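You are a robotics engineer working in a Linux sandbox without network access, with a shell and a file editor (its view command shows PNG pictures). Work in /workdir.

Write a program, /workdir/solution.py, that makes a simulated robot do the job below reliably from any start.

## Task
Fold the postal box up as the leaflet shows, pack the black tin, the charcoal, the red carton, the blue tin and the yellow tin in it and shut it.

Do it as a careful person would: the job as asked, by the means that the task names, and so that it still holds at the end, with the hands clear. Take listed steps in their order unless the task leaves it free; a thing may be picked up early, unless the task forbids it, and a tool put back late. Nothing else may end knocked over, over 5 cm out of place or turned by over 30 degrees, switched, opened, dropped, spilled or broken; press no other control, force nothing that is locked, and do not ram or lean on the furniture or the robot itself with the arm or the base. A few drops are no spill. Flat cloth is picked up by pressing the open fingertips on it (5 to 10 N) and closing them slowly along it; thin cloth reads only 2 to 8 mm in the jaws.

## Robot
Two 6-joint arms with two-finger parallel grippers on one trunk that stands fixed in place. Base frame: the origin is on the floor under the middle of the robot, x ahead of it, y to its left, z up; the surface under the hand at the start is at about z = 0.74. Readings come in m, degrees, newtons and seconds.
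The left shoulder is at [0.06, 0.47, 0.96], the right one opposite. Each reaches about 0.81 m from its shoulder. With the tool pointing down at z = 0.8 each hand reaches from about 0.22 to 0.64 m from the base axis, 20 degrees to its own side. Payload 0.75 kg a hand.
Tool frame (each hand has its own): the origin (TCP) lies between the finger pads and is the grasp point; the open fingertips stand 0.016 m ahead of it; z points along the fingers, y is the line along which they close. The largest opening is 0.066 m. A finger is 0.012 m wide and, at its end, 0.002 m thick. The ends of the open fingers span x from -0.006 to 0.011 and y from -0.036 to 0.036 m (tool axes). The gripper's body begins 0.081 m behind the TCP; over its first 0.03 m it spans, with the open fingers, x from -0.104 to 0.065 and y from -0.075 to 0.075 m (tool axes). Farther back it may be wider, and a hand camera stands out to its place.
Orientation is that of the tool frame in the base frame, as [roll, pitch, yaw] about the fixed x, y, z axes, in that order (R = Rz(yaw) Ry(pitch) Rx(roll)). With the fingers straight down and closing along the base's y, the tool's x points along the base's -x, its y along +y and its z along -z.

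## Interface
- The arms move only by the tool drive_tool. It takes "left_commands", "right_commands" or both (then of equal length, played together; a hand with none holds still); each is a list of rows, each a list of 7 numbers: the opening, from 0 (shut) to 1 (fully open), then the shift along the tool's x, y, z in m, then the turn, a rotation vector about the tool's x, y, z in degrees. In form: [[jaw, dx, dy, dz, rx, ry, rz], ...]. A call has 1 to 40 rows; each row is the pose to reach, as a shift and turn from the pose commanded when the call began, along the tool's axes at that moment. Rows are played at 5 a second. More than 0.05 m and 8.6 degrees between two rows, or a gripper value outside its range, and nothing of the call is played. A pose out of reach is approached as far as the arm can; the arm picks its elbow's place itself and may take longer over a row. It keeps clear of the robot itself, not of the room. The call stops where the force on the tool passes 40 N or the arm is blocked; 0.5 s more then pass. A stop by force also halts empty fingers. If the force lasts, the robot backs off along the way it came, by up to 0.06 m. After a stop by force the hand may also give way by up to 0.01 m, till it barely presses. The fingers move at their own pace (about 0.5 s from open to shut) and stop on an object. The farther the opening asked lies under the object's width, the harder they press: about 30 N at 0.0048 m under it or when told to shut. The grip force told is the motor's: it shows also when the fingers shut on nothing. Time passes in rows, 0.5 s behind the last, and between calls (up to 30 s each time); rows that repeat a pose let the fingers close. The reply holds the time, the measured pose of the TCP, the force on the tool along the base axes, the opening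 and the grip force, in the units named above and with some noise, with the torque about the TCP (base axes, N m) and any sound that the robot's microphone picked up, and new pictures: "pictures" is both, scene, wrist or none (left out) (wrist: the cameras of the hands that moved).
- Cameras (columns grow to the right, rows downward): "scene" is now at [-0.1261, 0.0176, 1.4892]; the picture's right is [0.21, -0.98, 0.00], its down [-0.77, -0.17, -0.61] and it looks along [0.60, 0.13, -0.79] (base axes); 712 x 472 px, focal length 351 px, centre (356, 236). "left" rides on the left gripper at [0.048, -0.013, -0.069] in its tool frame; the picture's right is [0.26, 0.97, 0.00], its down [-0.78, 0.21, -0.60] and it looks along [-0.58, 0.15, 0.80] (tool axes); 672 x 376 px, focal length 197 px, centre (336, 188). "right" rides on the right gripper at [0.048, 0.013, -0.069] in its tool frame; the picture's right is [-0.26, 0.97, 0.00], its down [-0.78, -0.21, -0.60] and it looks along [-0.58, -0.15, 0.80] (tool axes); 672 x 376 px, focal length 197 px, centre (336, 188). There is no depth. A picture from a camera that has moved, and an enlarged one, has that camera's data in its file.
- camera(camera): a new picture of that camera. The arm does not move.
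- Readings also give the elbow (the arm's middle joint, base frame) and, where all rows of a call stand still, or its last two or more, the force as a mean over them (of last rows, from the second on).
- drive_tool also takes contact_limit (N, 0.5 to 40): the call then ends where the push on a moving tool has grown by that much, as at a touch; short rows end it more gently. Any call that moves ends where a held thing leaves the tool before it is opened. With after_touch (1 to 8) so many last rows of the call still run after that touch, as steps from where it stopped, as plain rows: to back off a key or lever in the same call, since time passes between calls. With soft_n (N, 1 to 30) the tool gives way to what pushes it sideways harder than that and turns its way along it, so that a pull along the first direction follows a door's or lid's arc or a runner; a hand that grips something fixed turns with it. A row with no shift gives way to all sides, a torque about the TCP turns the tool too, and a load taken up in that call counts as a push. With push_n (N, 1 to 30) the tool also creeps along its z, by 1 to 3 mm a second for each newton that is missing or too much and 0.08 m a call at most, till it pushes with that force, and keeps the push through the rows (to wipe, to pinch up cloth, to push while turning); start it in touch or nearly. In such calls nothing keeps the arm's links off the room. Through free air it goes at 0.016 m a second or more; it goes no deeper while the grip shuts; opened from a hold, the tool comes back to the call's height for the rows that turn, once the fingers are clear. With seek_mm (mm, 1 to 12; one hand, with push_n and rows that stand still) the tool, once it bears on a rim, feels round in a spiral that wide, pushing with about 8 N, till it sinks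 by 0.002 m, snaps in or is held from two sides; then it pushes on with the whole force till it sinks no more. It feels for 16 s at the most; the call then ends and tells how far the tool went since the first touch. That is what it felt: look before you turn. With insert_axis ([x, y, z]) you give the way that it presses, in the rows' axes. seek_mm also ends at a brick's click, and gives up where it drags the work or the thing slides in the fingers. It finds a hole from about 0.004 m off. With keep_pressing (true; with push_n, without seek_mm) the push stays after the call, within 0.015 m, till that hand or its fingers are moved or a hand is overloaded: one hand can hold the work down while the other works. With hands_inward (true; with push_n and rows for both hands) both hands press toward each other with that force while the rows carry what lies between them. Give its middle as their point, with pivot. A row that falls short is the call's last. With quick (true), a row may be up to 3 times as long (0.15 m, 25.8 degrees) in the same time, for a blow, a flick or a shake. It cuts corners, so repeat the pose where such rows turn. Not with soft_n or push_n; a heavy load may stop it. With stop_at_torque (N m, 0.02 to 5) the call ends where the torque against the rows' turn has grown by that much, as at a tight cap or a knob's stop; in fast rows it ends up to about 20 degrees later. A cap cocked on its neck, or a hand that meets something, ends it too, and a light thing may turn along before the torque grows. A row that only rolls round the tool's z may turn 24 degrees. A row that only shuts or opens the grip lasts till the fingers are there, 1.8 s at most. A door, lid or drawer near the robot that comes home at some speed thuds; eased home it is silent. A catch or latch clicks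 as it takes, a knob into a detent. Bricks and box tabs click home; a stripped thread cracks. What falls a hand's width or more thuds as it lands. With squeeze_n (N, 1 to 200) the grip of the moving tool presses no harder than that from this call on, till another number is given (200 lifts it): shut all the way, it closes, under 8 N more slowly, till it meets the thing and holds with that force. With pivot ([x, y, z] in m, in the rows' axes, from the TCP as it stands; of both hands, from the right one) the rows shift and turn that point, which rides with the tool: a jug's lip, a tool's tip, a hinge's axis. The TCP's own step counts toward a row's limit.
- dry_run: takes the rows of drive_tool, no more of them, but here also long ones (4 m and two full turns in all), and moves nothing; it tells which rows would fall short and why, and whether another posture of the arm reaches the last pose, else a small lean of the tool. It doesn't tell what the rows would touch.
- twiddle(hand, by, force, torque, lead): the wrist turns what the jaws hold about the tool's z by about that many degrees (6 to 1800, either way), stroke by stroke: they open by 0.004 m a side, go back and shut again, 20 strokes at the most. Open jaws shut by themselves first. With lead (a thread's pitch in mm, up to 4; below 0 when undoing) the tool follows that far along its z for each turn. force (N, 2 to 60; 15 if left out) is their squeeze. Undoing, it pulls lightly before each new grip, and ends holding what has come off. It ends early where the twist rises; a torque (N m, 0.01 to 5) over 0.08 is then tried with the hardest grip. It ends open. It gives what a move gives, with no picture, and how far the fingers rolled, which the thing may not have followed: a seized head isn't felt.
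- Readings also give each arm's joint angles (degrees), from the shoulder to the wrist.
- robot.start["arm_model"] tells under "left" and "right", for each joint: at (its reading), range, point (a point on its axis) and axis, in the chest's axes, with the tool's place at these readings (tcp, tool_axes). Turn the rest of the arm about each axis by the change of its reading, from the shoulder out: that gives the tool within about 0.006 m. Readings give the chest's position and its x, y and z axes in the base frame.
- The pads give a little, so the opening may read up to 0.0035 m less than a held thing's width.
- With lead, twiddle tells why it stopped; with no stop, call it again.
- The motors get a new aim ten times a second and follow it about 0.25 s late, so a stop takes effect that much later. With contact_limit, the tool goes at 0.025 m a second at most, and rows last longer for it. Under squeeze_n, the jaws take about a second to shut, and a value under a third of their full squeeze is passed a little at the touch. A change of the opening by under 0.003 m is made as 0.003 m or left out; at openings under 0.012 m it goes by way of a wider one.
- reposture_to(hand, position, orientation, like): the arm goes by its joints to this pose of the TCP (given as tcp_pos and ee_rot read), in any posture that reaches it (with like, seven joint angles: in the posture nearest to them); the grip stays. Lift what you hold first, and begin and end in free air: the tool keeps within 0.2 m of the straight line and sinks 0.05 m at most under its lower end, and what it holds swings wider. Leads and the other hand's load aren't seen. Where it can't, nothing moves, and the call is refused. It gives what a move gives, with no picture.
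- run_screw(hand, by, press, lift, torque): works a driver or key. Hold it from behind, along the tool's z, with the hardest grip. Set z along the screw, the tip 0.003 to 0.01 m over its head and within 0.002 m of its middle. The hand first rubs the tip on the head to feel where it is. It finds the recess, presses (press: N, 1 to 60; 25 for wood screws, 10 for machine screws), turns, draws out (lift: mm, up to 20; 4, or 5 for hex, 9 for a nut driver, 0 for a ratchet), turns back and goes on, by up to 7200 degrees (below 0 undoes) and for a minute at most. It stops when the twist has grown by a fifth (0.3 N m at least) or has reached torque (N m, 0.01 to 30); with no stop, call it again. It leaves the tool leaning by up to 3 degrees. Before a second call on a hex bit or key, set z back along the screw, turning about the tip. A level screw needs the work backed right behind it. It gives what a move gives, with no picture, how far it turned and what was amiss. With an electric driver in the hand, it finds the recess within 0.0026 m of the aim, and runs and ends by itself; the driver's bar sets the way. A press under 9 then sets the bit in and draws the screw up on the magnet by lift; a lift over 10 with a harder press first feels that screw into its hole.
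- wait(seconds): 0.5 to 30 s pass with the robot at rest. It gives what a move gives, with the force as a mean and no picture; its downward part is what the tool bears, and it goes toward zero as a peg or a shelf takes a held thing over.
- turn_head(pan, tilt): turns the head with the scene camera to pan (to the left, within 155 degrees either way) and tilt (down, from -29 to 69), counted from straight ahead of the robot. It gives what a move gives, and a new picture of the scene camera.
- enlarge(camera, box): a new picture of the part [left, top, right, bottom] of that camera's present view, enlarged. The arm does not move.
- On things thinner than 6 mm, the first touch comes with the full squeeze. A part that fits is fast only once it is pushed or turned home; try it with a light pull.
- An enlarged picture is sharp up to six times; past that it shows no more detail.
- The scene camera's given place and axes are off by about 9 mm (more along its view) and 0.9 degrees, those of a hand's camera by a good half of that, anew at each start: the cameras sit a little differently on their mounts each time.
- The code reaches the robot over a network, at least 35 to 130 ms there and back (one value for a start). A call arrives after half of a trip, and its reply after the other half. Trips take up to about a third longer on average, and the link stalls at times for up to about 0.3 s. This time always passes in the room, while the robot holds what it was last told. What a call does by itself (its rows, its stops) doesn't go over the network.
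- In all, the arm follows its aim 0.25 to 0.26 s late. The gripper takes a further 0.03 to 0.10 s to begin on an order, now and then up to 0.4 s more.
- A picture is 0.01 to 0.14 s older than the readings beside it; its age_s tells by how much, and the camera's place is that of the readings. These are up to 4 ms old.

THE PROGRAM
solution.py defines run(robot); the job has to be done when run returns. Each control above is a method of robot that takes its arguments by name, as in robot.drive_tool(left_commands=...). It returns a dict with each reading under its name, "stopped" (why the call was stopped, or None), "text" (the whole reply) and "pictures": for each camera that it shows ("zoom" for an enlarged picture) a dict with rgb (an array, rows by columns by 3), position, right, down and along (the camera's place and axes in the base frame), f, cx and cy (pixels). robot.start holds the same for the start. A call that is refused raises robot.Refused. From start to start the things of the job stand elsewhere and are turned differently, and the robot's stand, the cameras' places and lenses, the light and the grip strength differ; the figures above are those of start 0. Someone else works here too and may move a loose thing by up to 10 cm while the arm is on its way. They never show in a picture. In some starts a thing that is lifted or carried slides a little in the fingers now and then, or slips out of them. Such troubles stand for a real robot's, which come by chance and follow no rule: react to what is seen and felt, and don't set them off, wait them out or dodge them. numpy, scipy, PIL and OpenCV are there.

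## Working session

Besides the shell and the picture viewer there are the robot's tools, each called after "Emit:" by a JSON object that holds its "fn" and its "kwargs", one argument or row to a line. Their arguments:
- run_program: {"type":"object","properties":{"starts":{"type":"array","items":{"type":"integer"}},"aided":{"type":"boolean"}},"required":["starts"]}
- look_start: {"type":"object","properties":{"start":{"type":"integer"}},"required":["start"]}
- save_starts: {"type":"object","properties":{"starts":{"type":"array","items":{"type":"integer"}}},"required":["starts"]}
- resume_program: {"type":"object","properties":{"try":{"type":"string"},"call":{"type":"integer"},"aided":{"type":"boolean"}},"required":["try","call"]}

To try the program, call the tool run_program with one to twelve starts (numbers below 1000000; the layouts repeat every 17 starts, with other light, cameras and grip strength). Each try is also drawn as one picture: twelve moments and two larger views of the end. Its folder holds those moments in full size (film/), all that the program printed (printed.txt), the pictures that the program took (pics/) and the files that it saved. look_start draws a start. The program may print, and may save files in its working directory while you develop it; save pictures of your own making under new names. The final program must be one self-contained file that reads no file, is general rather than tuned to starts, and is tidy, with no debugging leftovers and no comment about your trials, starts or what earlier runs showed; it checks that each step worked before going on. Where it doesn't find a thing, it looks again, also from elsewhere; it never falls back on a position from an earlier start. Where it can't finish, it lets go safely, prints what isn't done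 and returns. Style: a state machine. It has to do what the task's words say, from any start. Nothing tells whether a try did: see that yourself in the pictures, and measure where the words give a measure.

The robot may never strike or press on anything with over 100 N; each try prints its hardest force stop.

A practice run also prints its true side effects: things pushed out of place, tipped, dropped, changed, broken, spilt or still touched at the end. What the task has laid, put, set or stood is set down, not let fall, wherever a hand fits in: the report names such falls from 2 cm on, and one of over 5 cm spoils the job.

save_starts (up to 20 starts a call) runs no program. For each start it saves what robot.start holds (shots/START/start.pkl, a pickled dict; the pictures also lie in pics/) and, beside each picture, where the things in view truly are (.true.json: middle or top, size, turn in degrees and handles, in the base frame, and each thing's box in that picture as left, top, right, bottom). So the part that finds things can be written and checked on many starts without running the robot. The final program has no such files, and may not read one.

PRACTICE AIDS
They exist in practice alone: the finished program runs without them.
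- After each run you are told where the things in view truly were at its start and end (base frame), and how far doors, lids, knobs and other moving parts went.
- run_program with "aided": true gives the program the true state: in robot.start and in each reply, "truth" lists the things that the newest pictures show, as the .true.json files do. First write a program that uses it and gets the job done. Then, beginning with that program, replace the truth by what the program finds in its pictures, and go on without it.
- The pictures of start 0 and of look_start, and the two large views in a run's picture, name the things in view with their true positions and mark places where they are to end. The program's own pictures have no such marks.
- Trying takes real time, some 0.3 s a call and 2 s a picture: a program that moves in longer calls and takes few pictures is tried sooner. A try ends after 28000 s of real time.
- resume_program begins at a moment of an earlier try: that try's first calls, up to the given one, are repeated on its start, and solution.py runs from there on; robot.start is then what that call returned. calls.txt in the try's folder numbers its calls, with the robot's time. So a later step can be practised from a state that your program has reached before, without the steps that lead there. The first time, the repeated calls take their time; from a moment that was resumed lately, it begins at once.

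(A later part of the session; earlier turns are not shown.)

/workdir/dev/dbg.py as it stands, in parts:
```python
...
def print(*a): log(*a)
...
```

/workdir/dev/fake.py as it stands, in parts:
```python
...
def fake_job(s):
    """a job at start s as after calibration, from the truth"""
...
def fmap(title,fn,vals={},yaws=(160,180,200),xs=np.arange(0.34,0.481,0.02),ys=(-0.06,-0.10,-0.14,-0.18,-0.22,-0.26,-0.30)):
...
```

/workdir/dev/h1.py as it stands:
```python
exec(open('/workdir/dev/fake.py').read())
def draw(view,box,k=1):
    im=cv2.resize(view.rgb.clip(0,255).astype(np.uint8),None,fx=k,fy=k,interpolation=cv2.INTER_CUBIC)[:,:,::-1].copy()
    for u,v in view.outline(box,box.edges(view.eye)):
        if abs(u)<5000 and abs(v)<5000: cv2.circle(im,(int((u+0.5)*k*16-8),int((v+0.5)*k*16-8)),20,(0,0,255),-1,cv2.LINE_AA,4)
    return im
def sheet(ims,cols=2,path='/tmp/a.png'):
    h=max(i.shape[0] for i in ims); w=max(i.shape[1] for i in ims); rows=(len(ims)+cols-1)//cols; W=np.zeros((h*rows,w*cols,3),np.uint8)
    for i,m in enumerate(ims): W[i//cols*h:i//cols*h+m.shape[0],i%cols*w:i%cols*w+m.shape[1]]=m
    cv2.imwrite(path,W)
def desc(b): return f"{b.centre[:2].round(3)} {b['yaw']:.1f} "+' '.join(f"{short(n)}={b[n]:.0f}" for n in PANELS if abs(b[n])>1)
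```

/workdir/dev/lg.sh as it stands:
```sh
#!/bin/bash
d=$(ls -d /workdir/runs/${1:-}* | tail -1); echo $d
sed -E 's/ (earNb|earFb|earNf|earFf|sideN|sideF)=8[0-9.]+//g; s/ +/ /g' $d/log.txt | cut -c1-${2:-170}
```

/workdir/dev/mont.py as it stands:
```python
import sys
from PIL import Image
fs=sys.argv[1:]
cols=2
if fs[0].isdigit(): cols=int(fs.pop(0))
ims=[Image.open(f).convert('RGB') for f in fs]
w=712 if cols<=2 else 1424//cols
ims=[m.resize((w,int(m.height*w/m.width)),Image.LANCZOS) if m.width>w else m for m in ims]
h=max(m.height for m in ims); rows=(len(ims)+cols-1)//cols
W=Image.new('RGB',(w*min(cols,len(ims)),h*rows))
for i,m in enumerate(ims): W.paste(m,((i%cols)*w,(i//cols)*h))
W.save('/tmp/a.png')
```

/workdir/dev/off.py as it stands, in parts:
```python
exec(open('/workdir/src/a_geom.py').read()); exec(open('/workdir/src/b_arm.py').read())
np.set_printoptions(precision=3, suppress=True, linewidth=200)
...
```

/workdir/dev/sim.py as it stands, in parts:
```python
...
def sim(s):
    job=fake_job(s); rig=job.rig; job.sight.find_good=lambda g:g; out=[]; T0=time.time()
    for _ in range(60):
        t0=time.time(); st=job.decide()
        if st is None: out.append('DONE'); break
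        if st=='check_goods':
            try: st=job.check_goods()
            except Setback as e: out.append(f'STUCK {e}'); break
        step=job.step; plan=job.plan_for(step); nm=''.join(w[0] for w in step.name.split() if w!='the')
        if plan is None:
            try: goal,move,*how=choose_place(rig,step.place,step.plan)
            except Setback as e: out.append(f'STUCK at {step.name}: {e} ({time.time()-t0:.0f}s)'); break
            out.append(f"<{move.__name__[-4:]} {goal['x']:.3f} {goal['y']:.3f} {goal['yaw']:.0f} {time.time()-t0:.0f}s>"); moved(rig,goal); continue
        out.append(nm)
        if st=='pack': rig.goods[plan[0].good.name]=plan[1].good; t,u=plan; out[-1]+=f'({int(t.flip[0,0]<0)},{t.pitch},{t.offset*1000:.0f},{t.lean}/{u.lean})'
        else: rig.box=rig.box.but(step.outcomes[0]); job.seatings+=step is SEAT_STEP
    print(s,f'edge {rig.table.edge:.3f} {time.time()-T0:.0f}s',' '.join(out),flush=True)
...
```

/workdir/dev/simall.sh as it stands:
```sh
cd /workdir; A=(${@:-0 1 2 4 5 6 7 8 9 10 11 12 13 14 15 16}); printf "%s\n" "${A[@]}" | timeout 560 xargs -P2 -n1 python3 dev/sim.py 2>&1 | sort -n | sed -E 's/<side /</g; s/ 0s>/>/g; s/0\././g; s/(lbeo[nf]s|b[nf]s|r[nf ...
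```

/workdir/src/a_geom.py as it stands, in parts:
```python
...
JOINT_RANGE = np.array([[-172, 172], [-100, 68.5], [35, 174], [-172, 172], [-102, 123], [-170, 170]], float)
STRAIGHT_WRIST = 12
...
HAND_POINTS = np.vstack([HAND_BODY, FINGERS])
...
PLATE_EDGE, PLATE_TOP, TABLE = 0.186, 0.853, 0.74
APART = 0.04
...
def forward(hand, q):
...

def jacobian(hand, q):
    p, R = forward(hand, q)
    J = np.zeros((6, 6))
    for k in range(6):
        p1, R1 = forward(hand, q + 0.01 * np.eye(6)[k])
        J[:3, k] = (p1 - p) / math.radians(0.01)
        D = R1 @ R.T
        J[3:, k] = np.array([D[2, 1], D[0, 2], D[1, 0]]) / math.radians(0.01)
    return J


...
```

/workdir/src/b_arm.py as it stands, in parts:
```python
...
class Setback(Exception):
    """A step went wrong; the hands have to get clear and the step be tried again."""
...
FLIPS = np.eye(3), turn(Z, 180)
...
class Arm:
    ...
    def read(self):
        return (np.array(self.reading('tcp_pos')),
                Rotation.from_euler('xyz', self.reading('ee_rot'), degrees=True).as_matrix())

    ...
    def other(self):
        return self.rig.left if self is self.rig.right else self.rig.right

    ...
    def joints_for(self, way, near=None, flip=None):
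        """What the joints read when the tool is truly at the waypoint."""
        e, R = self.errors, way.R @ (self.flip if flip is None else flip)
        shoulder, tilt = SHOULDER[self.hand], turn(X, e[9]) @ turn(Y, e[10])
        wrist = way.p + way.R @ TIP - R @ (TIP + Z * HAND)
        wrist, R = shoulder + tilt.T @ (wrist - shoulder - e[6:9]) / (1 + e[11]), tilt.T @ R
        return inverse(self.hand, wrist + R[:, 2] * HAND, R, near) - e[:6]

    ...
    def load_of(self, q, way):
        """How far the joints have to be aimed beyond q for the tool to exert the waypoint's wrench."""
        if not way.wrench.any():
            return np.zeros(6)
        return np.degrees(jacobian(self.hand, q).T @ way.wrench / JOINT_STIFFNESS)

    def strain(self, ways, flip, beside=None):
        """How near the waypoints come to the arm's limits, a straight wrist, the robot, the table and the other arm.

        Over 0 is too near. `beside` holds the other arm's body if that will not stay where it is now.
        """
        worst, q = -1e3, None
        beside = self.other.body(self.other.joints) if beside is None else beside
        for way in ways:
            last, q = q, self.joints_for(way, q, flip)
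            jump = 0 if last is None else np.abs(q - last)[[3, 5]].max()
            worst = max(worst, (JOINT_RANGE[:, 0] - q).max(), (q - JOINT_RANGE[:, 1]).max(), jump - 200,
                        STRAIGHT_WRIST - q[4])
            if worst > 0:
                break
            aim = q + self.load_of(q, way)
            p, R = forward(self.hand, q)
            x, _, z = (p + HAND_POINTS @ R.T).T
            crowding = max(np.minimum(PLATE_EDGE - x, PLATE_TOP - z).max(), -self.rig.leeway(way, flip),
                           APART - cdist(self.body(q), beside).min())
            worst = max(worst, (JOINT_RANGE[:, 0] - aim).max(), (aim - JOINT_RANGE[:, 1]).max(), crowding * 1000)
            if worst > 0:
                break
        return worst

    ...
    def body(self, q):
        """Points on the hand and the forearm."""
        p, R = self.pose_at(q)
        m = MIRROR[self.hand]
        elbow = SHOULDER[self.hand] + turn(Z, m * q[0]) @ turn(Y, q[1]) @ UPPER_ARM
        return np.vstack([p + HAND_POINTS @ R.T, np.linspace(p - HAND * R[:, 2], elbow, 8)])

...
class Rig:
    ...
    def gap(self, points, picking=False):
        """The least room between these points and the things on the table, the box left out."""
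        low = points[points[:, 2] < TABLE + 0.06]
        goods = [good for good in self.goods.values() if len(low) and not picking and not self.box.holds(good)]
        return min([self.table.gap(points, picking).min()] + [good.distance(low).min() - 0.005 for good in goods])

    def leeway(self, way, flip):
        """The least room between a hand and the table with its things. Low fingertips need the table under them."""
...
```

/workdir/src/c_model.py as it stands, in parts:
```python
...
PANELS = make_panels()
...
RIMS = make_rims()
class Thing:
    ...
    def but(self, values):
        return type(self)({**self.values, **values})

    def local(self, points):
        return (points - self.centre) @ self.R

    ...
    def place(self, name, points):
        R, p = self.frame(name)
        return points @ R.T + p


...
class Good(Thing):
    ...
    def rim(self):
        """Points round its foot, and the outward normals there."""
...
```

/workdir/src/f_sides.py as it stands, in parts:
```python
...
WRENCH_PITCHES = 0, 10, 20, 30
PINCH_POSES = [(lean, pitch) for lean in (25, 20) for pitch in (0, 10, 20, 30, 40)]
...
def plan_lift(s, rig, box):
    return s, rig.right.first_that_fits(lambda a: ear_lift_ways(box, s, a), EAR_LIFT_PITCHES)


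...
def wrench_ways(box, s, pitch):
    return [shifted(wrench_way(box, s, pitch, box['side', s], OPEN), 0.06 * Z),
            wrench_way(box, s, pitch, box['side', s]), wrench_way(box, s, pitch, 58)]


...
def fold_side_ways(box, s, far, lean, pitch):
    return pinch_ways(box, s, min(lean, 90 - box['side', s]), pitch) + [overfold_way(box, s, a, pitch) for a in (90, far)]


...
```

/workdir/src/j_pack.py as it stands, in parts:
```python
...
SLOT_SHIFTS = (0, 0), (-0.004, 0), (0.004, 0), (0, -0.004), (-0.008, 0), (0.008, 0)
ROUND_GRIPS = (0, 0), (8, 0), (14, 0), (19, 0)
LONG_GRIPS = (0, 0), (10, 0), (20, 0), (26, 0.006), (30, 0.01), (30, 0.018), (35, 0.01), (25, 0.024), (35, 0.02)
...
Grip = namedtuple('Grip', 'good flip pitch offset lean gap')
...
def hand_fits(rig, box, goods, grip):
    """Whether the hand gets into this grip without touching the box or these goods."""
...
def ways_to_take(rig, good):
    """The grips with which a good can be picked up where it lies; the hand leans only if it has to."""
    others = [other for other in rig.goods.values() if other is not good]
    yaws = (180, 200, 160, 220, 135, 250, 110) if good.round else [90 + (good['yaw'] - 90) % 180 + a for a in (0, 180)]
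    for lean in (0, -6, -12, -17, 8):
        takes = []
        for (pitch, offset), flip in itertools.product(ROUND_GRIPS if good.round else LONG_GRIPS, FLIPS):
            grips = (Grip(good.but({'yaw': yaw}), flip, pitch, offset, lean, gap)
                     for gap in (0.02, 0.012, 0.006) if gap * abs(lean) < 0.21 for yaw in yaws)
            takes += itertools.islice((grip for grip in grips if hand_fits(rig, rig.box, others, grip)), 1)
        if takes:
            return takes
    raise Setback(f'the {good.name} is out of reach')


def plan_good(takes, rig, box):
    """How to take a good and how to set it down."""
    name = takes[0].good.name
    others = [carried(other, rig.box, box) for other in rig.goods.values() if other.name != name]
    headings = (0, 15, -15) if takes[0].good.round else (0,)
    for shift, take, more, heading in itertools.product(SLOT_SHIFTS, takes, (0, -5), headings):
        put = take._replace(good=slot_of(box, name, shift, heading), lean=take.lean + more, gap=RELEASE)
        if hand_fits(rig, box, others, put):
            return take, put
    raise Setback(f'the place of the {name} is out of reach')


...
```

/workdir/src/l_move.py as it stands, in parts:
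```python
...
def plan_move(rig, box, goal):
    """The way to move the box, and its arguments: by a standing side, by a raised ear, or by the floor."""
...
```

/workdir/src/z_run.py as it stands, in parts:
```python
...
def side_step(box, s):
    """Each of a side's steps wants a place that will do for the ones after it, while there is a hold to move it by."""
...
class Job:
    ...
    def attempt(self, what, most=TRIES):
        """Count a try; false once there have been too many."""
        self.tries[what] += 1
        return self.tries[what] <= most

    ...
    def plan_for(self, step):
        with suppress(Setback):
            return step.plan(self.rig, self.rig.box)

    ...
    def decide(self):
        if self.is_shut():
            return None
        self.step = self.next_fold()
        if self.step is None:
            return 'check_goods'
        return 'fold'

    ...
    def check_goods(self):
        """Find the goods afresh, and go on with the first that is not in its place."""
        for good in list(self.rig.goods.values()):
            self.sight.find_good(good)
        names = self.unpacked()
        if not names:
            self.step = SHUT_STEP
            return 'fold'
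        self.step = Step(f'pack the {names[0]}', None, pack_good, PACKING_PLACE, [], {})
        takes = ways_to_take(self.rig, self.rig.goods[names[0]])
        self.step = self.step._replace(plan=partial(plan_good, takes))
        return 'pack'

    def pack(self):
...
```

```bash
cd /workdir && bash dev/lg.sh 076 200
```

```text
/workdir/runs/076_start14
 black tin [0.552 0.12 0.748] yaw -175 err [ 7.8 -10.2 -10. ] -0 tilt 0
 charcoal [0.476 0.121 0.748] yaw 177 err [ 7.2 -12.4 -10. ] -1 tilt 0
 red carton [0.412 0.125 0.748] yaw 169 err [ 7.5 -10.1 -9. ] -2 tilt 0
 blue tin [0.347 0.162 0.748] yaw -180 err [ 7.5 -10.9 -10. ] 2 tilt 0
 yellow tin [0.315 0.095 0.748] yaw -180 err [ 6.9 -9.3 -10. ] 2 tilt 0
[460] == pack pack the black tin
 SETBACK the black tin is not where it was ['state:2426', 'pack:2310']
setback: the black tin is not where it was
[462] == recover 
[466] survey t=832.2 true [0.383, -0.089] 178, est [ 0.389 -0.097] 177.3
 black tin [0.552 0.12 0.748] yaw -175 err [ 7.8 -10.2 -10. ] -0 tilt 0
 charcoal [0.476 0.121 0.748] yaw 177 err [ 7.2 -12.4 -10. ] -1 tilt 0
 red carton [0.411 0.123 0.748] yaw 170 err [ 7.2 -11.5 -9. ] -1 tilt 0
 blue tin [0.347 0.162 0.748] yaw -180 err [ 7.5 -10.9 -10. ] 2 tilt 0
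 yellow tin [0.315 0.095 0.748] yaw -180 err [ 6.9 -9.3 -10. ] 2 tilt 0
[471] == pack pack the black tin
 down l err [-0. -0.1 -0. ] [ 0. -0.1 -0.1] F [0.3, 0.8, 3.3] w 0.066 0.1
 [476] TRUE [0.383, -0.089, 0.741] 178 tilt 0 front=89.4 top=91.8 inner=87.4
 gripped l err [-0.9 0.1 -0.7] [-0. 0.4 0.1] F [-9.3, 4.6, 2.9] w 0.0451 27.9
 [478] TRUE [0.383, -0.089, 0.741] 178 tilt 0 front=89.4 top=91.8 inner=87.4
 over l err [-1.6 1.7 -2.8] [ 0.7 -0. -0.1] F [-5.7, 8.5, 0.9] w 0.0451 28.1
 [480] TRUE [0.383, -0.089, 0.741] 178 tilt 0 top=91.8 back=37.9 inner=87.4 front=89.4 lid=10.1
 set l err [ 0.6 -1.2 1.4] [-0.3 -0.2 -0. ] F [-5.3, 6.6, 3.8] w 0.0451 27.4
 [483] TRUE [0.383, -0.089, 0.741] 178 tilt 0 back=37.9 inner=87.4 top=91.8 front=89.4 lid=10.1
[489] survey t=854.9 true [0.383, -0.089] 178, est [ 0.389 -0.097] 177.3
 black tin in box [ 4. 32. 3.] yaw -1 err [ 4.2 -10.1 -10. ] -0 tilt 0
 charcoal [0.476 0.121 0.748] yaw 177 err [ 7.2 -12.4 -10. ] -1 tilt 0
 red carton [0.412 0.123 0.748] yaw 171 err [ 7.8 -11.7 -9. ] -0 tilt 0
 blue tin [0.347 0.162 0.748] yaw -180 err [ 7.5 -10.9 -10. ] 2 tilt 0
 yellow tin [0.315 0.095 0.748] yaw 180 err [ 6.9 -9.3 -10. ] 2 tilt 0
[494] == pack pack the charcoal
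 down l err [ 2.5 -0.6 1.2] [-0.3 -0.7 0.3] F [-1.3, 0.5, 4.1] w 0.0502 0.1
 [499] TRUE [0.383, -0.089, 0.741] 178 tilt 0 front=89.4 top=91.8 inner=87.4
 gripped l err [0.8 0.2 1. ] [0.1 0. 0.2] F [-6.7, 5.3, 3.9] w 0.0291 27.9
 [501] TRUE [0.383, -0.089, 0.741] 178 tilt 0 front=89.4 top=91.8 inner=87.4
 over l err [-0.2 1.5 -0.7] [ 0.5 0.1 -0.2] F [-12.8, 15.6, 1.5] w 0.0291 28.6
 [503] TRUE [0.383, -0.089, 0.741] 178 tilt 0 top=91.8 inner=87.4 front=89.4 back=37.9 wingF=89.4
 set l err [ 0.9 -1.1 2.2] [-0.4 -0.1 0.1] F [-5.3, 6.7, 4.9] w 0.0291 27.8
 [506] TRUE [0.384, -0.089, 0.741] 178 tilt 0 inner=87.4 front=89.4 top=91.8 back=37.8 wingF=89.4
[512] survey t=877.0 true [0.383, -0.089] 178, est [ 0.389 -0.097] 177.3
 black tin in box [ 0. 27. 3.] yaw -1 err [ 8.2 -4.9 -10. ] -0 tilt 0
 charcoal in box [-55. 24. 3.] yaw -1 err [ 6.5 -7.7 -10. ] -1 tilt 0
 red carton [0.412 0.123 0.748] yaw 171 err [ 7.8 -11.6 -9. ] -0 tilt 0
 blue tin [0.347 0.162 0.748] yaw -180 err [ 7.4 -10.9 -10. ] 2 tilt 0
 yellow tin [0.315 0.095 0.748] yaw 180 err [ 6.9 -9.3 -10. ] 2 tilt 0
[518] == pack pack the red carton
 down l err [-0. -0.4 -0.7] [ 0. -0.1 -0.2] F [-5.6, 4.0, 3.9] w 0.0461 0.0
 [523] TRUE [0.383, -0.089, 0.741] 178 tilt 0 front=89.4 top=91.8 inner=87.4
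 gripped l err [-0.1 0.3 -0. ] [0.1 0.1 0. ] F [7.5, -4.9, -1.2] w 0.0248 27.5
 [525] TRUE [0.383, -0.089, 0.741] 178 tilt 0 front=89.4 top=91.8 inner=87.4
 over l err [-0.9 1.9 -2. ] [ 0.3 0.2 -0.4] F [-6.1, 11.3, 0.7] w 0.0248 27.8
 [527] TRUE [0.383, -0.089, 0.741] 178 tilt 0 top=91.8 inner=87.4 front=89.4 back=37.8 wingN=89.2
 set l err [-0.3 -0.8 1.3] [-0.2 -0.2 -0.3] F [-5.4, 10.9, 4.8] w 0.0248 27.9
 [530] TRUE [0.383, -0.089, 0.741] 178 tilt 0 inner=87.4 front=89.4 top=91.8 back=37.8 wingN=89.2
[536] survey t=899.1 true [0.383, -0.089] 178, est [ 0.389 -0.097] 177.3
 black tin in box [-2. 28. 3.] yaw -1 err [ 10.1 -6.9 -10. ] -1 tilt 0
 charcoal in box [-55. 24. 3.] yaw -1 err [ 6.5 -7.8 -10. ] -1 tilt 0
 red carton in box [53. 27. 3.] yaw -0 err [ 4.9 -8.1 -9. ] 0 tilt 0
 blue tin [0.347 0.162 0.748] yaw -180 err [ 7.4 -10.9 -10. ] 2 tilt 0
 yellow tin [0.315 0.095 0.748] yaw 180 err [ 6.9 -9.3 -10. ] 2 tilt 0
[542] == pack pack the blue tin
 down l err [ 0.1 -0.1 -0.4] [0. 0.3 0. ] F [-0.1, -0.2, 3.9] w 0.0598 0.0
 [547] TRUE [0.383, -0.089, 0.741] 178 tilt 0 front=89.4 top=91.8 inner=87.4
 gripped l err [ 0.2 -0.5 -0.3] [ 0. -0.2 0.1] F [5.3, -5.3, -1.0] w 0.0382 28.2
 [549] TRUE [0.383, -0.089, 0.741] 178 tilt 0 front=89.4 top=91.8 inner=87.4
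 over l err [-0.6 1.9 -1.2] [ 0.5 -0.2 -0.1] F [-12.2, 16.6, 0.3] w 0.0382 28.2
 [551] TRUE [0.383, -0.089, 0.741] 178 tilt 0 top=91.8 inner=87.4 front=89.4 back=37.8
 set l err [ 0.2 -0.9 1.2] [-0.4 0. 0.2] F [4.6, -5.4, 9.5] w 0.0382 28.4
 [554] TRUE [0.383, -0.089, 0.741] 178 tilt 0 inner=87.4 front=89.4 top=91.8 back=37.8
[560] survey t=922.3 true [0.383, -0.089] 178, est [ 0.389 -0.097] 177.3
 black tin in box [-2. 29. 3.] yaw -1 err [ 10.1 -7. -10. ] -1 tilt 0
 charcoal in box [-55. 24. 3.] yaw -1 err [ 6.5 -7.8 -10. ] -1 tilt 0
 red carton in box [52. 27. 3.] yaw -1 err [ 5.8 -8.1 -9. ] -0 tilt 0
 blue tin in box [ -6. -41. 3.] yaw 0 err [ 4.9 -8.9 -10. ] 2 tilt 0
 yellow tin [0.315 0.095 0.748] yaw 180 err [ 7. -9.2 -10. ] 2 tilt 0
[566] == pack pack the yellow tin
 down l err [ 0.3 -0.8 -0.2] [-0.3 0. 0.2] F [-0.2, -2.0, 3.5] w 0.0604 0.0
 [571] TRUE [0.383, -0.089, 0.741] 178 tilt 0 front=89.4 top=91.8 inner=87.4
 gripped l err [-1.1 1.9 -0.3] [0.5 0.1 0.1] F [1.5, -2.9, -2.9] w 0.0382 27.6
 [573] TRUE [0.383, -0.089, 0.741] 178 tilt 0 front=89.4 top=91.8 inner=87.4
 over l err [-0.8 0.9 -1. ] [0.5 0. 0.1] F [0.3, -0.4, 2.0] w 0.0382 28.2
 [575] TRUE [0.383, -0.089, 0.741] 178 tilt 0 top=91.8 inner=87.4 front=89.4 back=37.8 wingN=89.2
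 set l err [0.6 0.1 1.4] [-0.2 -0.1 0.1] F [1.1, -0.9, 7.7] w 0.0382 27.9
 [578] TRUE [0.383, -0.089, 0.741] 178 tilt 0 inner=87.4 front=89.4 top=91.8 back=37.8
[584] survey t=945.5 true [0.383, -0.089] 178, est [ 0.389 -0.097] 177.3
 black tin in box [-2. 29. 3.] yaw -1 err [ 10.1 -7. -10. ] -1 tilt 0
 charcoal in box [-55. 24. 3.] yaw -1 err [ 6.5 -7.8 -10. ] -1 tilt 0
 red carton in box [53. 26. 3.] yaw -0 err [ 4.9 -6.8 -9. ] 0 tilt 0
 blue tin in box [ -6. -41. 3.] yaw 0 err [ 4.8 -8.8 -10. ] 2 tilt 0
 yellow tin in box [ 48. -40. 3.] yaw 0 err [ 6.2 -8.3 -10. ] 3 tilt 0
[590] == fold shut the lid
 swung r err [-1. 1.7 -0.1] [ 0.3 0. -0.1] F [-5.5, -4.6, 4.5] w 0.0 21.4
 [595] TRUE [0.383, -0.086, 0.741] 178 tilt 0 front=89.4 lid=33.7 top=91.8 inner=87.4 back=90.5 wingN=89.2 wingF=89.4 flap=68.5 earNb=90.0
 opened r err [-2. 0.8 -2.4] [-0.1 0.1 0.4] F [-1.3, -1.2, 5.6] w 0.066 0.3
 [597] TRUE [0.383, -0.085, 0.741] 178 tilt 0 front=89.4 top=91.8 inner=87.4 lid=38.7 back=90.5 earNb=90.0 earFb=90.0 wingN=89.2 wingF=89.4
 clamped r err [-1. 0.3 -3.5] [-0.6 0.1 0.5] F [-6.2, -3.3, 5.2] w 0.066 0.2
 [599] TRUE [0.384, -0.085, 0.741] 178 tilt 0 front=89.4 top=91.8 inner=87.4 back=90.5 flap=68.2 lid=68.7 earNb=90.0 earFb=90.0 wingN=89.2
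 before l err [-0.6 0.8 -1.4] [ 0.2 -0.3 -0.3] F [-5.6, 6.8, 3.1] w 0.0 21.6
 [601] TRUE [0.384, -0.086, 0.741] 178 tilt 0 flap=68.2 back=90.5 lid=69.2 top=91.7 earNb=90.0 earFb=90.0 front=89.4 inner=87.4 wingN=89.2
 pushed l err [-2.6 -4.2 1. ] [-0. 0.2 -0.1] F [-6.0, 10.9, 3.8] w 0.0 22.0
 [603] TRUE [0.384, -0.086, 0.741] 178 tilt 0 flap=114.9 top=91.7 back=87.4 lid=70.6 inner=87.4 front=89.4 wingN=89.2
 pushed r err [-2.9 1.1 -1.7] [0. 0.4 0.3] F [6.2, 0.7, -2.5] w 0.0655 0.1
 in l err [-3.8 -3.2 0.2] [-0.3 0.4 -0.3] F [3.1, -1.1, -0.2] w 0.0 22.2
 [605] TRUE [0.384, -0.086, 0.741] 178 tilt 0 top=91.7 flap=111.7 back=86.5 inner=87.4 front=89.4 lid=83.7 wingN=88.9
 in r err [-3.3 1.6 -2.2] [-0.1 0.5 0.1] F [-2.4, -5.6, 10.2] w 0.066 0.2
 left gone r err [-2.2 0.1 -2.8] [-0.9 -0.4 1.4] F [4.3, 5.1, 0.4] w 0.066 0.1
 [607] TRUE [0.384, -0.087, 0.741] 178 tilt 0 back=86.6 lid=84.8 top=91.7 flap=91.3 front=89.4 inner=87.4 wingN=88.8
 down r err [-4.3 -4.3 -6.2] [-1.5 0.4 1.3] F [-2.9, -4.1, 12.1] w 0.066 0.5
 [610] TRUE [0.381, -0.091, 0.741] 178 tilt 0 back=88.1 lid=94.3 top=91.7 front=89.4 inner=87.4 flap=85.4 wingN=88.6
[615] survey t=992.7 true [0.382, -0.09] 178, est [ 0.387 -0.1 ] 177.3, inner=/92, back=/89, lid=/92, flap=/87
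calls 615 t=993 last: shut the lid; again: {('move', 'fold in the near front ear'): 2, ('move', 'fold the inner wall down'): 2, 'press the tabs home': 2, 'pack the black tin': 2, ('see', 'black tin'):
```

View /workdir/runs/076_start14/film.png

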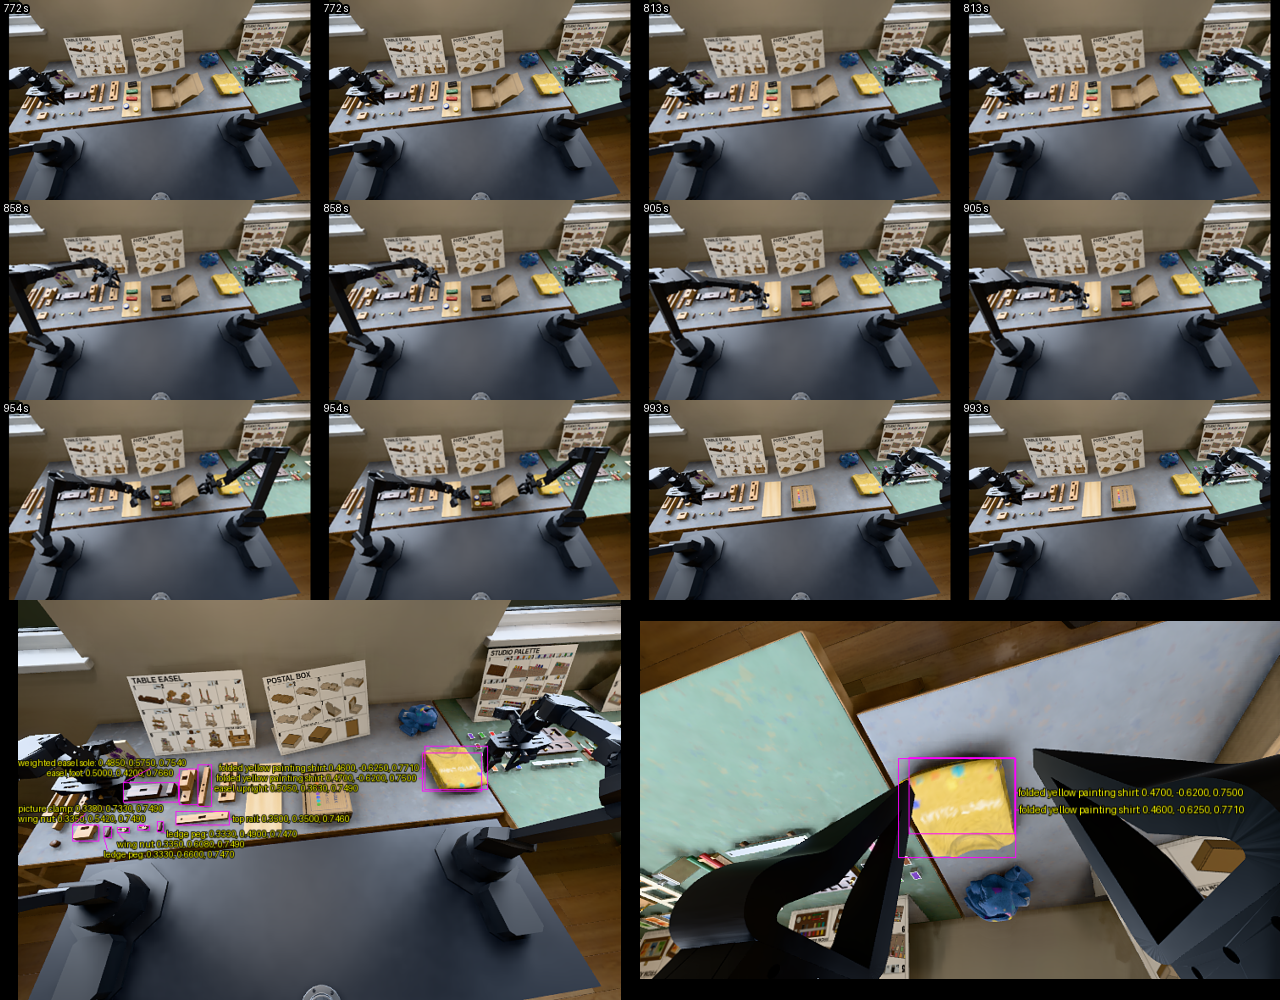

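```bash
cd /workdir; ls runs/076_start14/pics/*.png | tail -3; ls runs/*/pics/*zoom.png | head -5; ls pics | head; f=$(ls runs/076_start14/pics/*zoom.png | tail -1); g=$(ls runs/076_start14/pics/*zoom.png | tail -12 | head -1); python3 dev/mont.py 2 $f $g
```

```text
runs/076_start14/pics/671_zoom.png
runs/076_start14/pics/674_zoom.png
runs/076_start14/pics/679_zoom.png
runs/002_start0/pics/004_zoom.png
runs/002_start0/pics/005_zoom.png
runs/002_start0/pics/006_zoom.png
runs/002_start0/pics/007_zoom.png
runs/002_start0/pics/008_zoom.png
```

View /tmp/a.png

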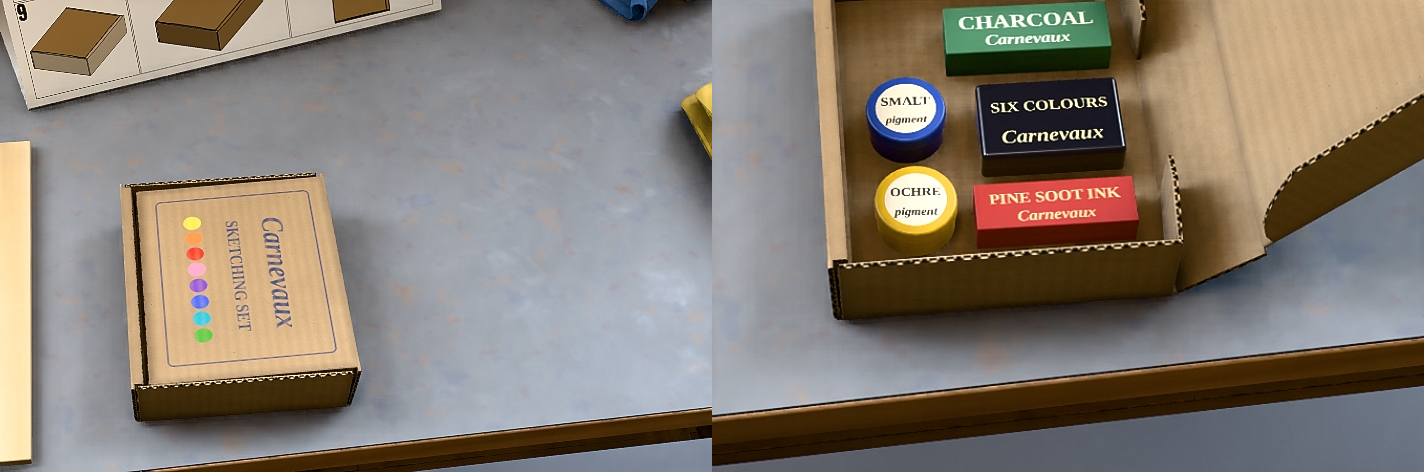

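```bash
cd /workdir && python3 dev/mont.py 2 runs/002_start0/pics/004_zoom.png runs/002_start0/pics/005_zoom.png
```

```text
(no output)
```

View /tmp/a.png

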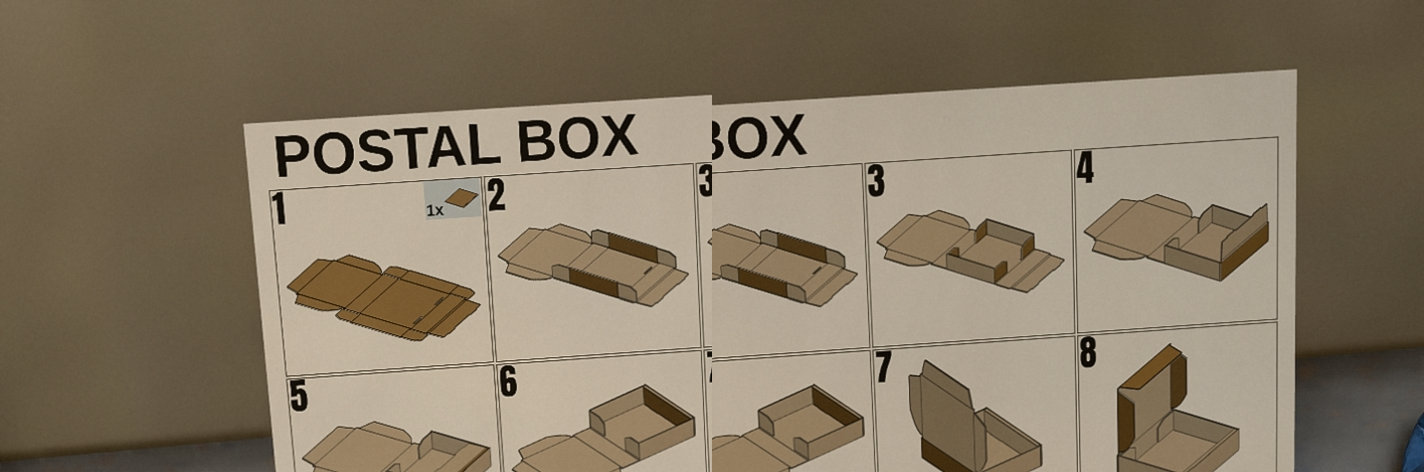

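```bash
cd /workdir && cat > /tmp/x.py <<'E'
exec(open('/workdir/dev/h1.py').read())
job=fake_job(9); rig=job.rig; box=rig.box; print(desc(box))
job.decide(); print(job.step.name, job.plan_for(job.step))
b0=box.but({('ear',-1,1):28})
st=side_step(b0,-1); print(st.name)
K=dict(yaws=(150,162,174,186,200),xs=np.arange(0.34,0.481,0.02),ys=(-0.14,-0.18,-0.2,-0.22,-0.26,-0.30))
fmap('wrench far',lambda b: st.plan(rig,b),{('ear',-1,1):28},**K)
outline = b0.local(np.vstack([b0.place(name, rim[0][::2]) for name, rim in RIMS.items()]))
def room(b):
    corners = b.place('floor', PANELS['floor'].outline)
    if min(rig.gap(b.place('floor', outline)), corners[:, 0].min() - rig.table.edge + 0.012)<0.008: raise Setback('x')
fmap('room',room,{},**K)
fmap('move',lambda b: plan_move(rig,b0,b),{('ear',-1,1):28},**K)
fmap('lift near',lambda b: plan_lift(1,rig,b),{},**K)
E
python3 /tmp/x.py
```

```text
[ 0.359 -0.235] 161.0 
lift the back ear of the far side (-1, 0)
bend the far side
wrench far  x= [0.34 0.36 0.38 0.4  0.42 0.44 0.46 0.48] (150, 162, 174, 186, 200)
  y=-0.14 #####...   ####....   ........   ........   ........
  y=-0.18 #####...   ........   ........   ........   ........
  y=-0.20 #####...   ........   ........   ........   ........
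  y=-0.22 ..###...   ........   ........   ........   ........
  y=-0.26 ........   ........   ........   ........   ........
  y=-0.30 ........   ........   ........   ........   ........
  53 ms each
room  x= [0.34 0.36 0.38 0.4  0.42 0.44 0.46 0.48] (150, 162, 174, 186, 200)
  y=-0.14 --------   --------   --------   --------   --------
  y=-0.18 --------   --------   --------   --------   --------
  y=-0.20 --------   --------   --------   --------   --------
  y=-0.22 --------   --------   --------   ----##--   --------
  y=-0.26 --##----   -###----   -##-----   -####---   -##-----
  y=-0.30 --#-----   --------   --------   --------   --------
  0 ms each
move  x= [0.34 0.36 0.38 0.4  0.42 0.44 0.46 0.48] (150, 162, 174, 186, 200)
  y=-0.14 ########   ########   ######--   #####---   ###-----
  y=-0.18 ########   ########   #######-   #####---   ####----
  y=-0.20 ########   ########   #######-   #####---   ####----
  y=-0.22 ########   ########   #######-   #####---   ####----
  y=-0.26 ########   ########   #######-   ######--   ####----
  y=-0.30 ########   ########   ########   ######--   #####---
  5 ms each
lift near  x= [0.34 0.36 0.38 0.4  0.42 0.44 0.46 0.48] (150, 162, 174, 186, 200)
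  y=-0.14 .....##.   ....####   ...#####   ..######   ..######
  y=-0.18 .....###   ....####   ...#####   ..######   ..######
  y=-0.20 .....###   ....####   ...#####   ..######   ..######
  y=-0.22 .....###   ....####   ...#####   ..######   ..######
  y=-0.26 .....###   ....####   ...#####   ..######   ..######
  y=-0.30 .....###   ....####   ...#####   ..######   ..######
  5 ms each
```

```bash
cd /workdir && cat >> dev/h1.py <<'E'
def why(arm,ways,flip,beside=None):
    q=None; out=[]
    beside = arm.other.body(arm.other.joints) if beside is None else beside
    for i,way in enumerate(ways):
        last,q=q,arm.joints_for(way,q,flip); aim=q+arm.load_of(q,way); p,R=forward(arm.hand,q); x,_,z=(p+HAND_POINTS@R.T).T
        d={'lo%d'%(JOINT_RANGE[:,0]-aim).argmax():(JOINT_RANGE[:,0]-aim).max(),'hi%d'%(aim-JOINT_RANGE[:,1]).argmax():(aim-JOINT_RANGE[:,1]).max(),'straight':STRAIGHT_WRIST-q[4],
           'jump':0 if last is None else np.abs(q-last)[[3,5]].max()-200,'plate':1000*np.minimum(PLATE_EDGE-x,PLATE_TOP-z).max(),'lee':-1000*arm.rig.leeway(way,flip),'apart':1000*(APART-cdist(arm.body(q),beside).min())}
        out+=[(k,round(v,1),i) for k,v in d.items() if v>0]
    best={}
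    for k,v,i in out:
        if v>best.get(k,(0,))[0]: best[k]=(v,i)
    return ' '.join(f'{k}={v:.0f}@{i}' for k,(v,i) in best.items()) or 'ok'
E
cat > /tmp/x.py <<'E'
exec(open('/workdir/dev/h1.py').read())
job=fake_job(9); rig=job.rig; box=rig.box; r=rig.right
for place in ((0.359,-0.235,161),(0.38,-0.26,162),(0.39,-0.26,150)):
    b=box.but(dict(zip(('x','y','yaw'),place))).but({('ear',-1,1):28}); print(place)
    for p in WRENCH_PITCHES: print('  wrench',p,[why(r,wrench_ways(b,-1,p),f) for f in FLIPS])
    for side,far in ((28,98),(55,145)):
        for a in PINCH_POSES[:5]: print('  pinch',side,a,[why(r,fold_side_ways(b.but({('side',-1):side}),-1,far,*a),f) for f in FLIPS])
E
python3 /tmp/x.py
```

```text
(0.359, -0.235, 161)
  wrench 0 ['straight=67@2', 'straight=67@2']
  wrench 10 ['straight=70@2', 'straight=70@2']
  wrench 20 ['straight=76@2', 'straight=76@2']
  wrench 30 ['straight=83@2', 'straight=83@2']
  pinch 28 (25, 0) ['ok', 'ok']
  pinch 28 (25, 10) ['ok', 'ok']
  pinch 28 (25, 20) ['ok', 'ok']
  pinch 28 (25, 30) ['ok', 'ok']
  pinch 28 (25, 40) ['ok', 'ok']
  pinch 55 (25, 0) ['ok', 'straight=63@13']
  pinch 55 (25, 10) ['straight=62@13', 'straight=62@13']
  pinch 55 (25, 20) ['straight=65@13 lee=2@13', 'straight=66@13 lee=2@13']
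  pinch 55 (25, 30) ['straight=73@13 lee=6@13', 'straight=73@13 lee=6@13']
  pinch 55 (25, 40) ['straight=81@13 lee=11@13', 'hi3=6@13 lee=11@13']
(0.38, -0.26, 162)
  wrench 0 ['straight=66@2', 'straight=66@2']
  wrench 10 ['straight=68@2', 'straight=69@2']
  wrench 20 ['straight=74@2', 'straight=74@2']
  wrench 30 ['straight=79@2', 'straight=79@2']
  pinch 28 (25, 0) ['ok', 'ok']
  pinch 28 (25, 10) ['ok', 'ok']
  pinch 28 (25, 20) ['ok', 'ok']
  pinch 28 (25, 30) ['ok', 'ok']
  pinch 28 (25, 40) ['ok', 'ok']
  pinch 55 (25, 0) ['straight=61@13', 'straight=61@13']
  pinch 55 (25, 10) ['straight=61@13', 'straight=61@13']
  pinch 55 (25, 20) ['straight=65@13 lee=2@13', 'straight=65@13 lee=2@13']
  pinch 55 (25, 30) ['straight=72@13 lee=6@13', 'straight=72@13 lee=6@13']
  pinch 55 (25, 40) ['straight=78@13 lee=11@13', 'lee=11@13']
(0.39, -0.26, 150)
  wrench 0 ['straight=67@2', 'straight=67@2']
  wrench 10 ['straight=69@2', 'straight=69@2']
  wrench 20 ['straight=74@2', 'straight=75@2']
  wrench 30 ['straight=83@2', 'straight=83@2']
  pinch 28 (25, 0) ['ok', 'ok']
  pinch 28 (25, 10) ['ok', 'ok']
  pinch 28 (25, 20) ['ok', 'ok']
  pinch 28 (25, 30) ['ok', 'ok']
  pinch 28 (25, 40) ['ok', 'ok']
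  pinch 55 (25, 0) ['ok', 'straight=64@13']
  pinch 55 (25, 10) ['straight=62@13', 'straight=62@13']
  pinch 55 (25, 20) ['straight=64@13 lee=2@13', 'straight=65@13 lee=2@13']
  pinch 55 (25, 30) ['straight=71@13 lee=6@13', 'straight=72@13 lee=6@13']
  pinch 55 (25, 40) ['straight=80@13 lee=11@13', 'straight=80@13 lee=11@13']
```

```bash
cd /workdir && python3 - <<'E'
p='/workdir/src/b_arm.py'; s=open(p).read()
s=s.replace("""            last, q = q, self.joints_for(way, q, flip)
            jump = 0 if last is None else np.abs(q - last)[[3, 5]].max()
            worst = max(worst, (JOINT_RANGE[:, 0] - q).max(), (q - JOINT_RANGE[:, 1]).max(), jump - 200,
                        STRAIGHT_WRIST - q[4])
""","""            last, q = q, self.joints_for(way, None, flip)
            last = q if last is None else last
            worst = max(worst, (JOINT_RANGE[:, 0] - q).max(), (q - JOINT_RANGE[:, 1]).max(),
                        np.abs(q - last)[[3, 5]].max() - 190, STRAIGHT_WRIST - least_bend(last, q))
""")
open(p,'w').write(s)
p='/workdir/src/a_geom.py'; s=open(p).read()
s=s.replace("""def jacobian(""",'''def least_bend(q0, q1):
    """How near the wrist comes to being straight while the tool swings from one posture to the other."""
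    a, b = (q[4] * np.exp(1j * math.radians(q[3])) for q in (q0, q1))
    return np.abs(np.linspace(a, b, 9)).min()


def jacobian(''')
open(p,'w').write(s)
p='/workdir/dev/h1.py'; s=open(p).read()
s=s.replace("last,q=q,arm.joints_for(way,q,flip);","last,q=q,arm.joints_for(way,None,flip);").replace("STRAIGHT_WRIST-q[4]","STRAIGHT_WRIST-least_bend(q if last is None else last,q)").replace("max()-200","max()-190")
open(p,'w').write(s)
E
python3 /tmp/x.py | grep -v "pinch 28"; bash dev/simall.sh 0 1 5 9 11 14
```

```text
(0.359, -0.235, 161)
  wrench 0 ['ok', 'jump=29@2']
  wrench 10 ['straight=2@2', 'straight=2@2']
  wrench 20 ['straight=5@2 jump=11@2', 'straight=4@2 jump=6@2']
  wrench 30 ['lo3=6@2 jump=46@2', 'lo3=7@2 jump=48@2']
  pinch 55 (25, 0) ['ok', 'jump=53@13']
  pinch 55 (25, 10) ['ok', 'jump=23@13']
  pinch 55 (25, 20) ['straight=10@13 lee=2@13', 'straight=10@13 lee=2@13']
  pinch 55 (25, 30) ['jump=31@13 lee=6@13', 'jump=33@13 lee=6@13']
  pinch 55 (25, 40) ['hi3=7@13 jump=58@13 lee=11@13', 'hi3=6@13 lee=11@13']
(0.38, -0.26, 162)
  wrench 0 ['ok', 'jump=24@2']
  wrench 10 ['straight=5@2', 'straight=5@2']
  wrench 20 ['straight=4@2 jump=12@2', 'straight=3@2 jump=13@2']
  wrench 30 ['hi3=0@2 jump=36@2', 'ok']
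  pinch 55 (25, 0) ['ok', 'jump=46@13']
  pinch 55 (25, 10) ['ok', 'jump=16@13']
  pinch 55 (25, 20) ['straight=10@13 lee=2@13', 'straight=10@13 lee=2@13']
  pinch 55 (25, 30) ['jump=35@13 lee=6@13', 'lo3=0@13 jump=37@13 lee=6@13']
  pinch 55 (25, 40) ['jump=54@13 lee=11@13', 'lee=11@13']
(0.39, -0.26, 150)
  wrench 0 ['ok', 'jump=38@2']
  wrench 10 ['ok', 'jump=6@2']
  wrench 20 ['straight=6@2 jump=8@2', 'straight=6@2']
  wrench 30 ['jump=41@2', 'jump=42@2']
  pinch 55 (25, 0) ['ok', 'jump=62@13']
  pinch 55 (25, 10) ['ok', 'jump=33@13']
  pinch 55 (25, 20) ['straight=7@13 lee=2@13', 'straight=7@13 lee=2@13']
  pinch 55 (25, 30) ['straight=0@13 jump=27@13 lee=6@13', 'jump=27@13 lee=6@13']
  pinch 55 (25, 40) ['jump=68@13 lee=11@13', 'lo3=0@13 jump=70@13 lee=11@13']
0 edge .240 4s ffsu <.430 -.175 186> fnsu finbe finfe <.368 -.175 180> fifbe fiffe ffwu <.393 -.100 180> fiwd pth fbwu finw <.380 -.125 162> fifw <.393 -.137 174 2s> ffi pth <.368 -.037 186> pbt(0,10,0,0/-5) pc(0,20,0,0/-5) prc(0,10,0,0/0) pbt(0,0,0,0/0) pyt(0,0,0,0/0) sl DONE
1 edge .240 3s <_ear .430 -.137 168 1s> fnsu <.380 -.150 162> ffsu <.368 -.150 180> finbe finfe fifbe <.343 -.150 180> fiffe <.393 -.150 180> ffwu <.393 -.100 180> fiwd pth fbwu finw fifw ffi pth pbt(1,30,10,0/-5) <.368 -.037 186> pc(0,20,0,0/-5) prc(0,10,0,0/0) pbt(0,0,0,0/0) pyt(0,0,0,0/0) sl DONE
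5 edge .240 2s ffsu <.443 -.187 186> fnsu finbe finfe <.368 -.200 180> fifbe fiffe ffwu <.393 -.100 180> fiwd pth fbwu finw fifw ffi pth pbt(1,30,10,0/-5) <.368 -.087 186> pc(0,25,24,0/-5) prc(0,20,0,0/0) pbt(0,8,0,0/0) pyt(0,0,0,0/0) sl DONE
9 edge .240 14s ffsu <.443 -.225 186> fnsu finbe finfe <.368 -.225 186> fifbe fiffe <.405 -.225 180> ffwu <.405 -.150 168 2s> fiwd pth fbwu finw fifw ffi pth <.393 -.125 186> pbt(1,35,10,-6/-6) <.355 -.137 192 1s> pc(0,35,20,0/-5) prc(0,25,24,0/0) <.343 -.137 186 9s> pbt(0,14,0,0/0) pyt(0,8,0,0/-5) sl DONE
11 edge .240 2s ffsu <.443 -.187 186> fnsu finbe finfe <.368 -.200 180> fifbe fiffe ffwu <.393 -.100 180> fiwd pth fbwu finw fifw ffi pth pbt(1,30,10,0/-5) <.368 -.075 186> pc(1,26,6,0/-5) prc(0,20,0,0/0) pbt(0,0,0,0/-5) pyt(0,0,0,0/0) sl DONE
14 edge .248 1s fnsu <.380 -.187 168> ffsu finbe finfe fifbe fiffe ffwu <.393 -.100 180> fiwd pth fbwu finw fifw ffi pth pbt(1,30,10,0/-5) <.368 -.037 186> pc(0,20,0,0/-5) prc(0,10,0,0/0) pbt(0,0,0,0/0) pyt(0,0,0,0/0) sl DONE
```

```bash
cd /workdir && python3 - <<'E'
p='/workdir/src/j_pack.py'; s=open(p).read()
s=s.replace('''    """The grips with which a good can be picked up where it lies; the hand leans only if it has to."""
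    others = [other for other in rig.goods.values() if other is not good]
    yaws = (180, 200, 160, 220, 135, 250, 110) if good.round else [90 + (good['yaw'] - 90) % 180 + a for a in (0, 180)]
    for lean in (0, -6, -12, -17, 8):
        takes = []
        for (pitch, offset), flip in itertools.product(ROUND_GRIPS if good.round else LONG_GRIPS, FLIPS):
            grips = (Grip(good.but({'yaw': yaw}), flip, pitch, offset, lean, gap)
                     for gap in (0.02, 0.012, 0.006) if gap * abs(lean) < 0.21 for yaw in yaws)
            takes += itertools.islice((grip for grip in grips if hand_fits(rig, rig.box, others, grip)), 1)
        if takes:
            return takes
    raise Setback(f'the {good.name} is out of reach')
''','''    """The grips with which a good can be picked up where it lies, the plainest first."""
    others, takes = [other for other in rig.goods.values() if other is not good], []
    yaws = (180, 200, 160, 220, 135, 250, 110) if good.round else [90 + (good['yaw'] - 90) % 180 + a for a in (0, 180)]
    for lean, (pitch, offset), flip in itertools.product(LEANS, ROUND_GRIPS if good.round else LONG_GRIPS, FLIPS):
        grips = (Grip(good.but({'yaw': yaw}), flip, pitch, offset, lean, gap)
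                 for gap in (0.02, 0.012, 0.006) if gap * abs(lean) < 0.21 for yaw in yaws)
        takes += itertools.islice((grip for grip in grips if hand_fits(rig, rig.box, others, grip)), 1)
    if not takes:
        raise Setback(f'the {good.name} is out of reach')
    return takes
''')
s=s.replace("ROUND_GRIPS = ","LEANS = 0, -6, -12, -17, 8\nROUND_GRIPS = ")
s=s.replace("(0, 15, -15)","(0, 15, 30, -15, -30)")
open(p,'w').write(s)
p='/workdir/src/z_run.py'; s=open(p).read()
s=s.replace("""        self.step = self.step._replace(plan=partial(plan_good, takes))
        return 'pack'
""","""        self.step = self.step._replace(plan=partial(plan_good, takes))
        return 'move_box' if self.attempt('bring the box to the goods', 1) else 'pack'
""")
open(p,'w').write(s)
p='/workdir/dev/sim.py'; s=open(p).read()
s=s.replace("step=job.step; plan=job.plan_for(step);","step=job.step; plan=None if st=='move_box' else job.plan_for(step);")
open(p,'w').write(s)
E
bash dev/simall.sh 8 9 5 4 | sed -E 's/ [^ ]*.* ffi pth/ /'
```

```text
4  <.368 -.075 186> pbt(0,20,0,0/0) pc(1,26,6,0/-5) prc(0,20,0,0/0) pbt(0,0,0,0/-5) pyt(0,0,0,0/0) sl DONE
5  <.368 -.087 186> pbt(1,26,6,0/0) pc(0,25,24,0/-5) prc(0,20,0,0/0) pbt(0,8,0,0/0) pyt(0,0,0,0/0) sl DONE
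8  <.405 -.112 180> pbt(0,30,18,-6/-6) STUCK at pack the charcoal: there is no room for the next fold (255s)
9  <.393 -.125 186> pbt(1,35,10,-6/-6) pc(0,35,20,-12/-17) prc(0,25,24,0/0) <.368 -.137 192 13s> pbt(0,19,0,-17/-22) pyt(0,14,0,0/0) sl DONE
```

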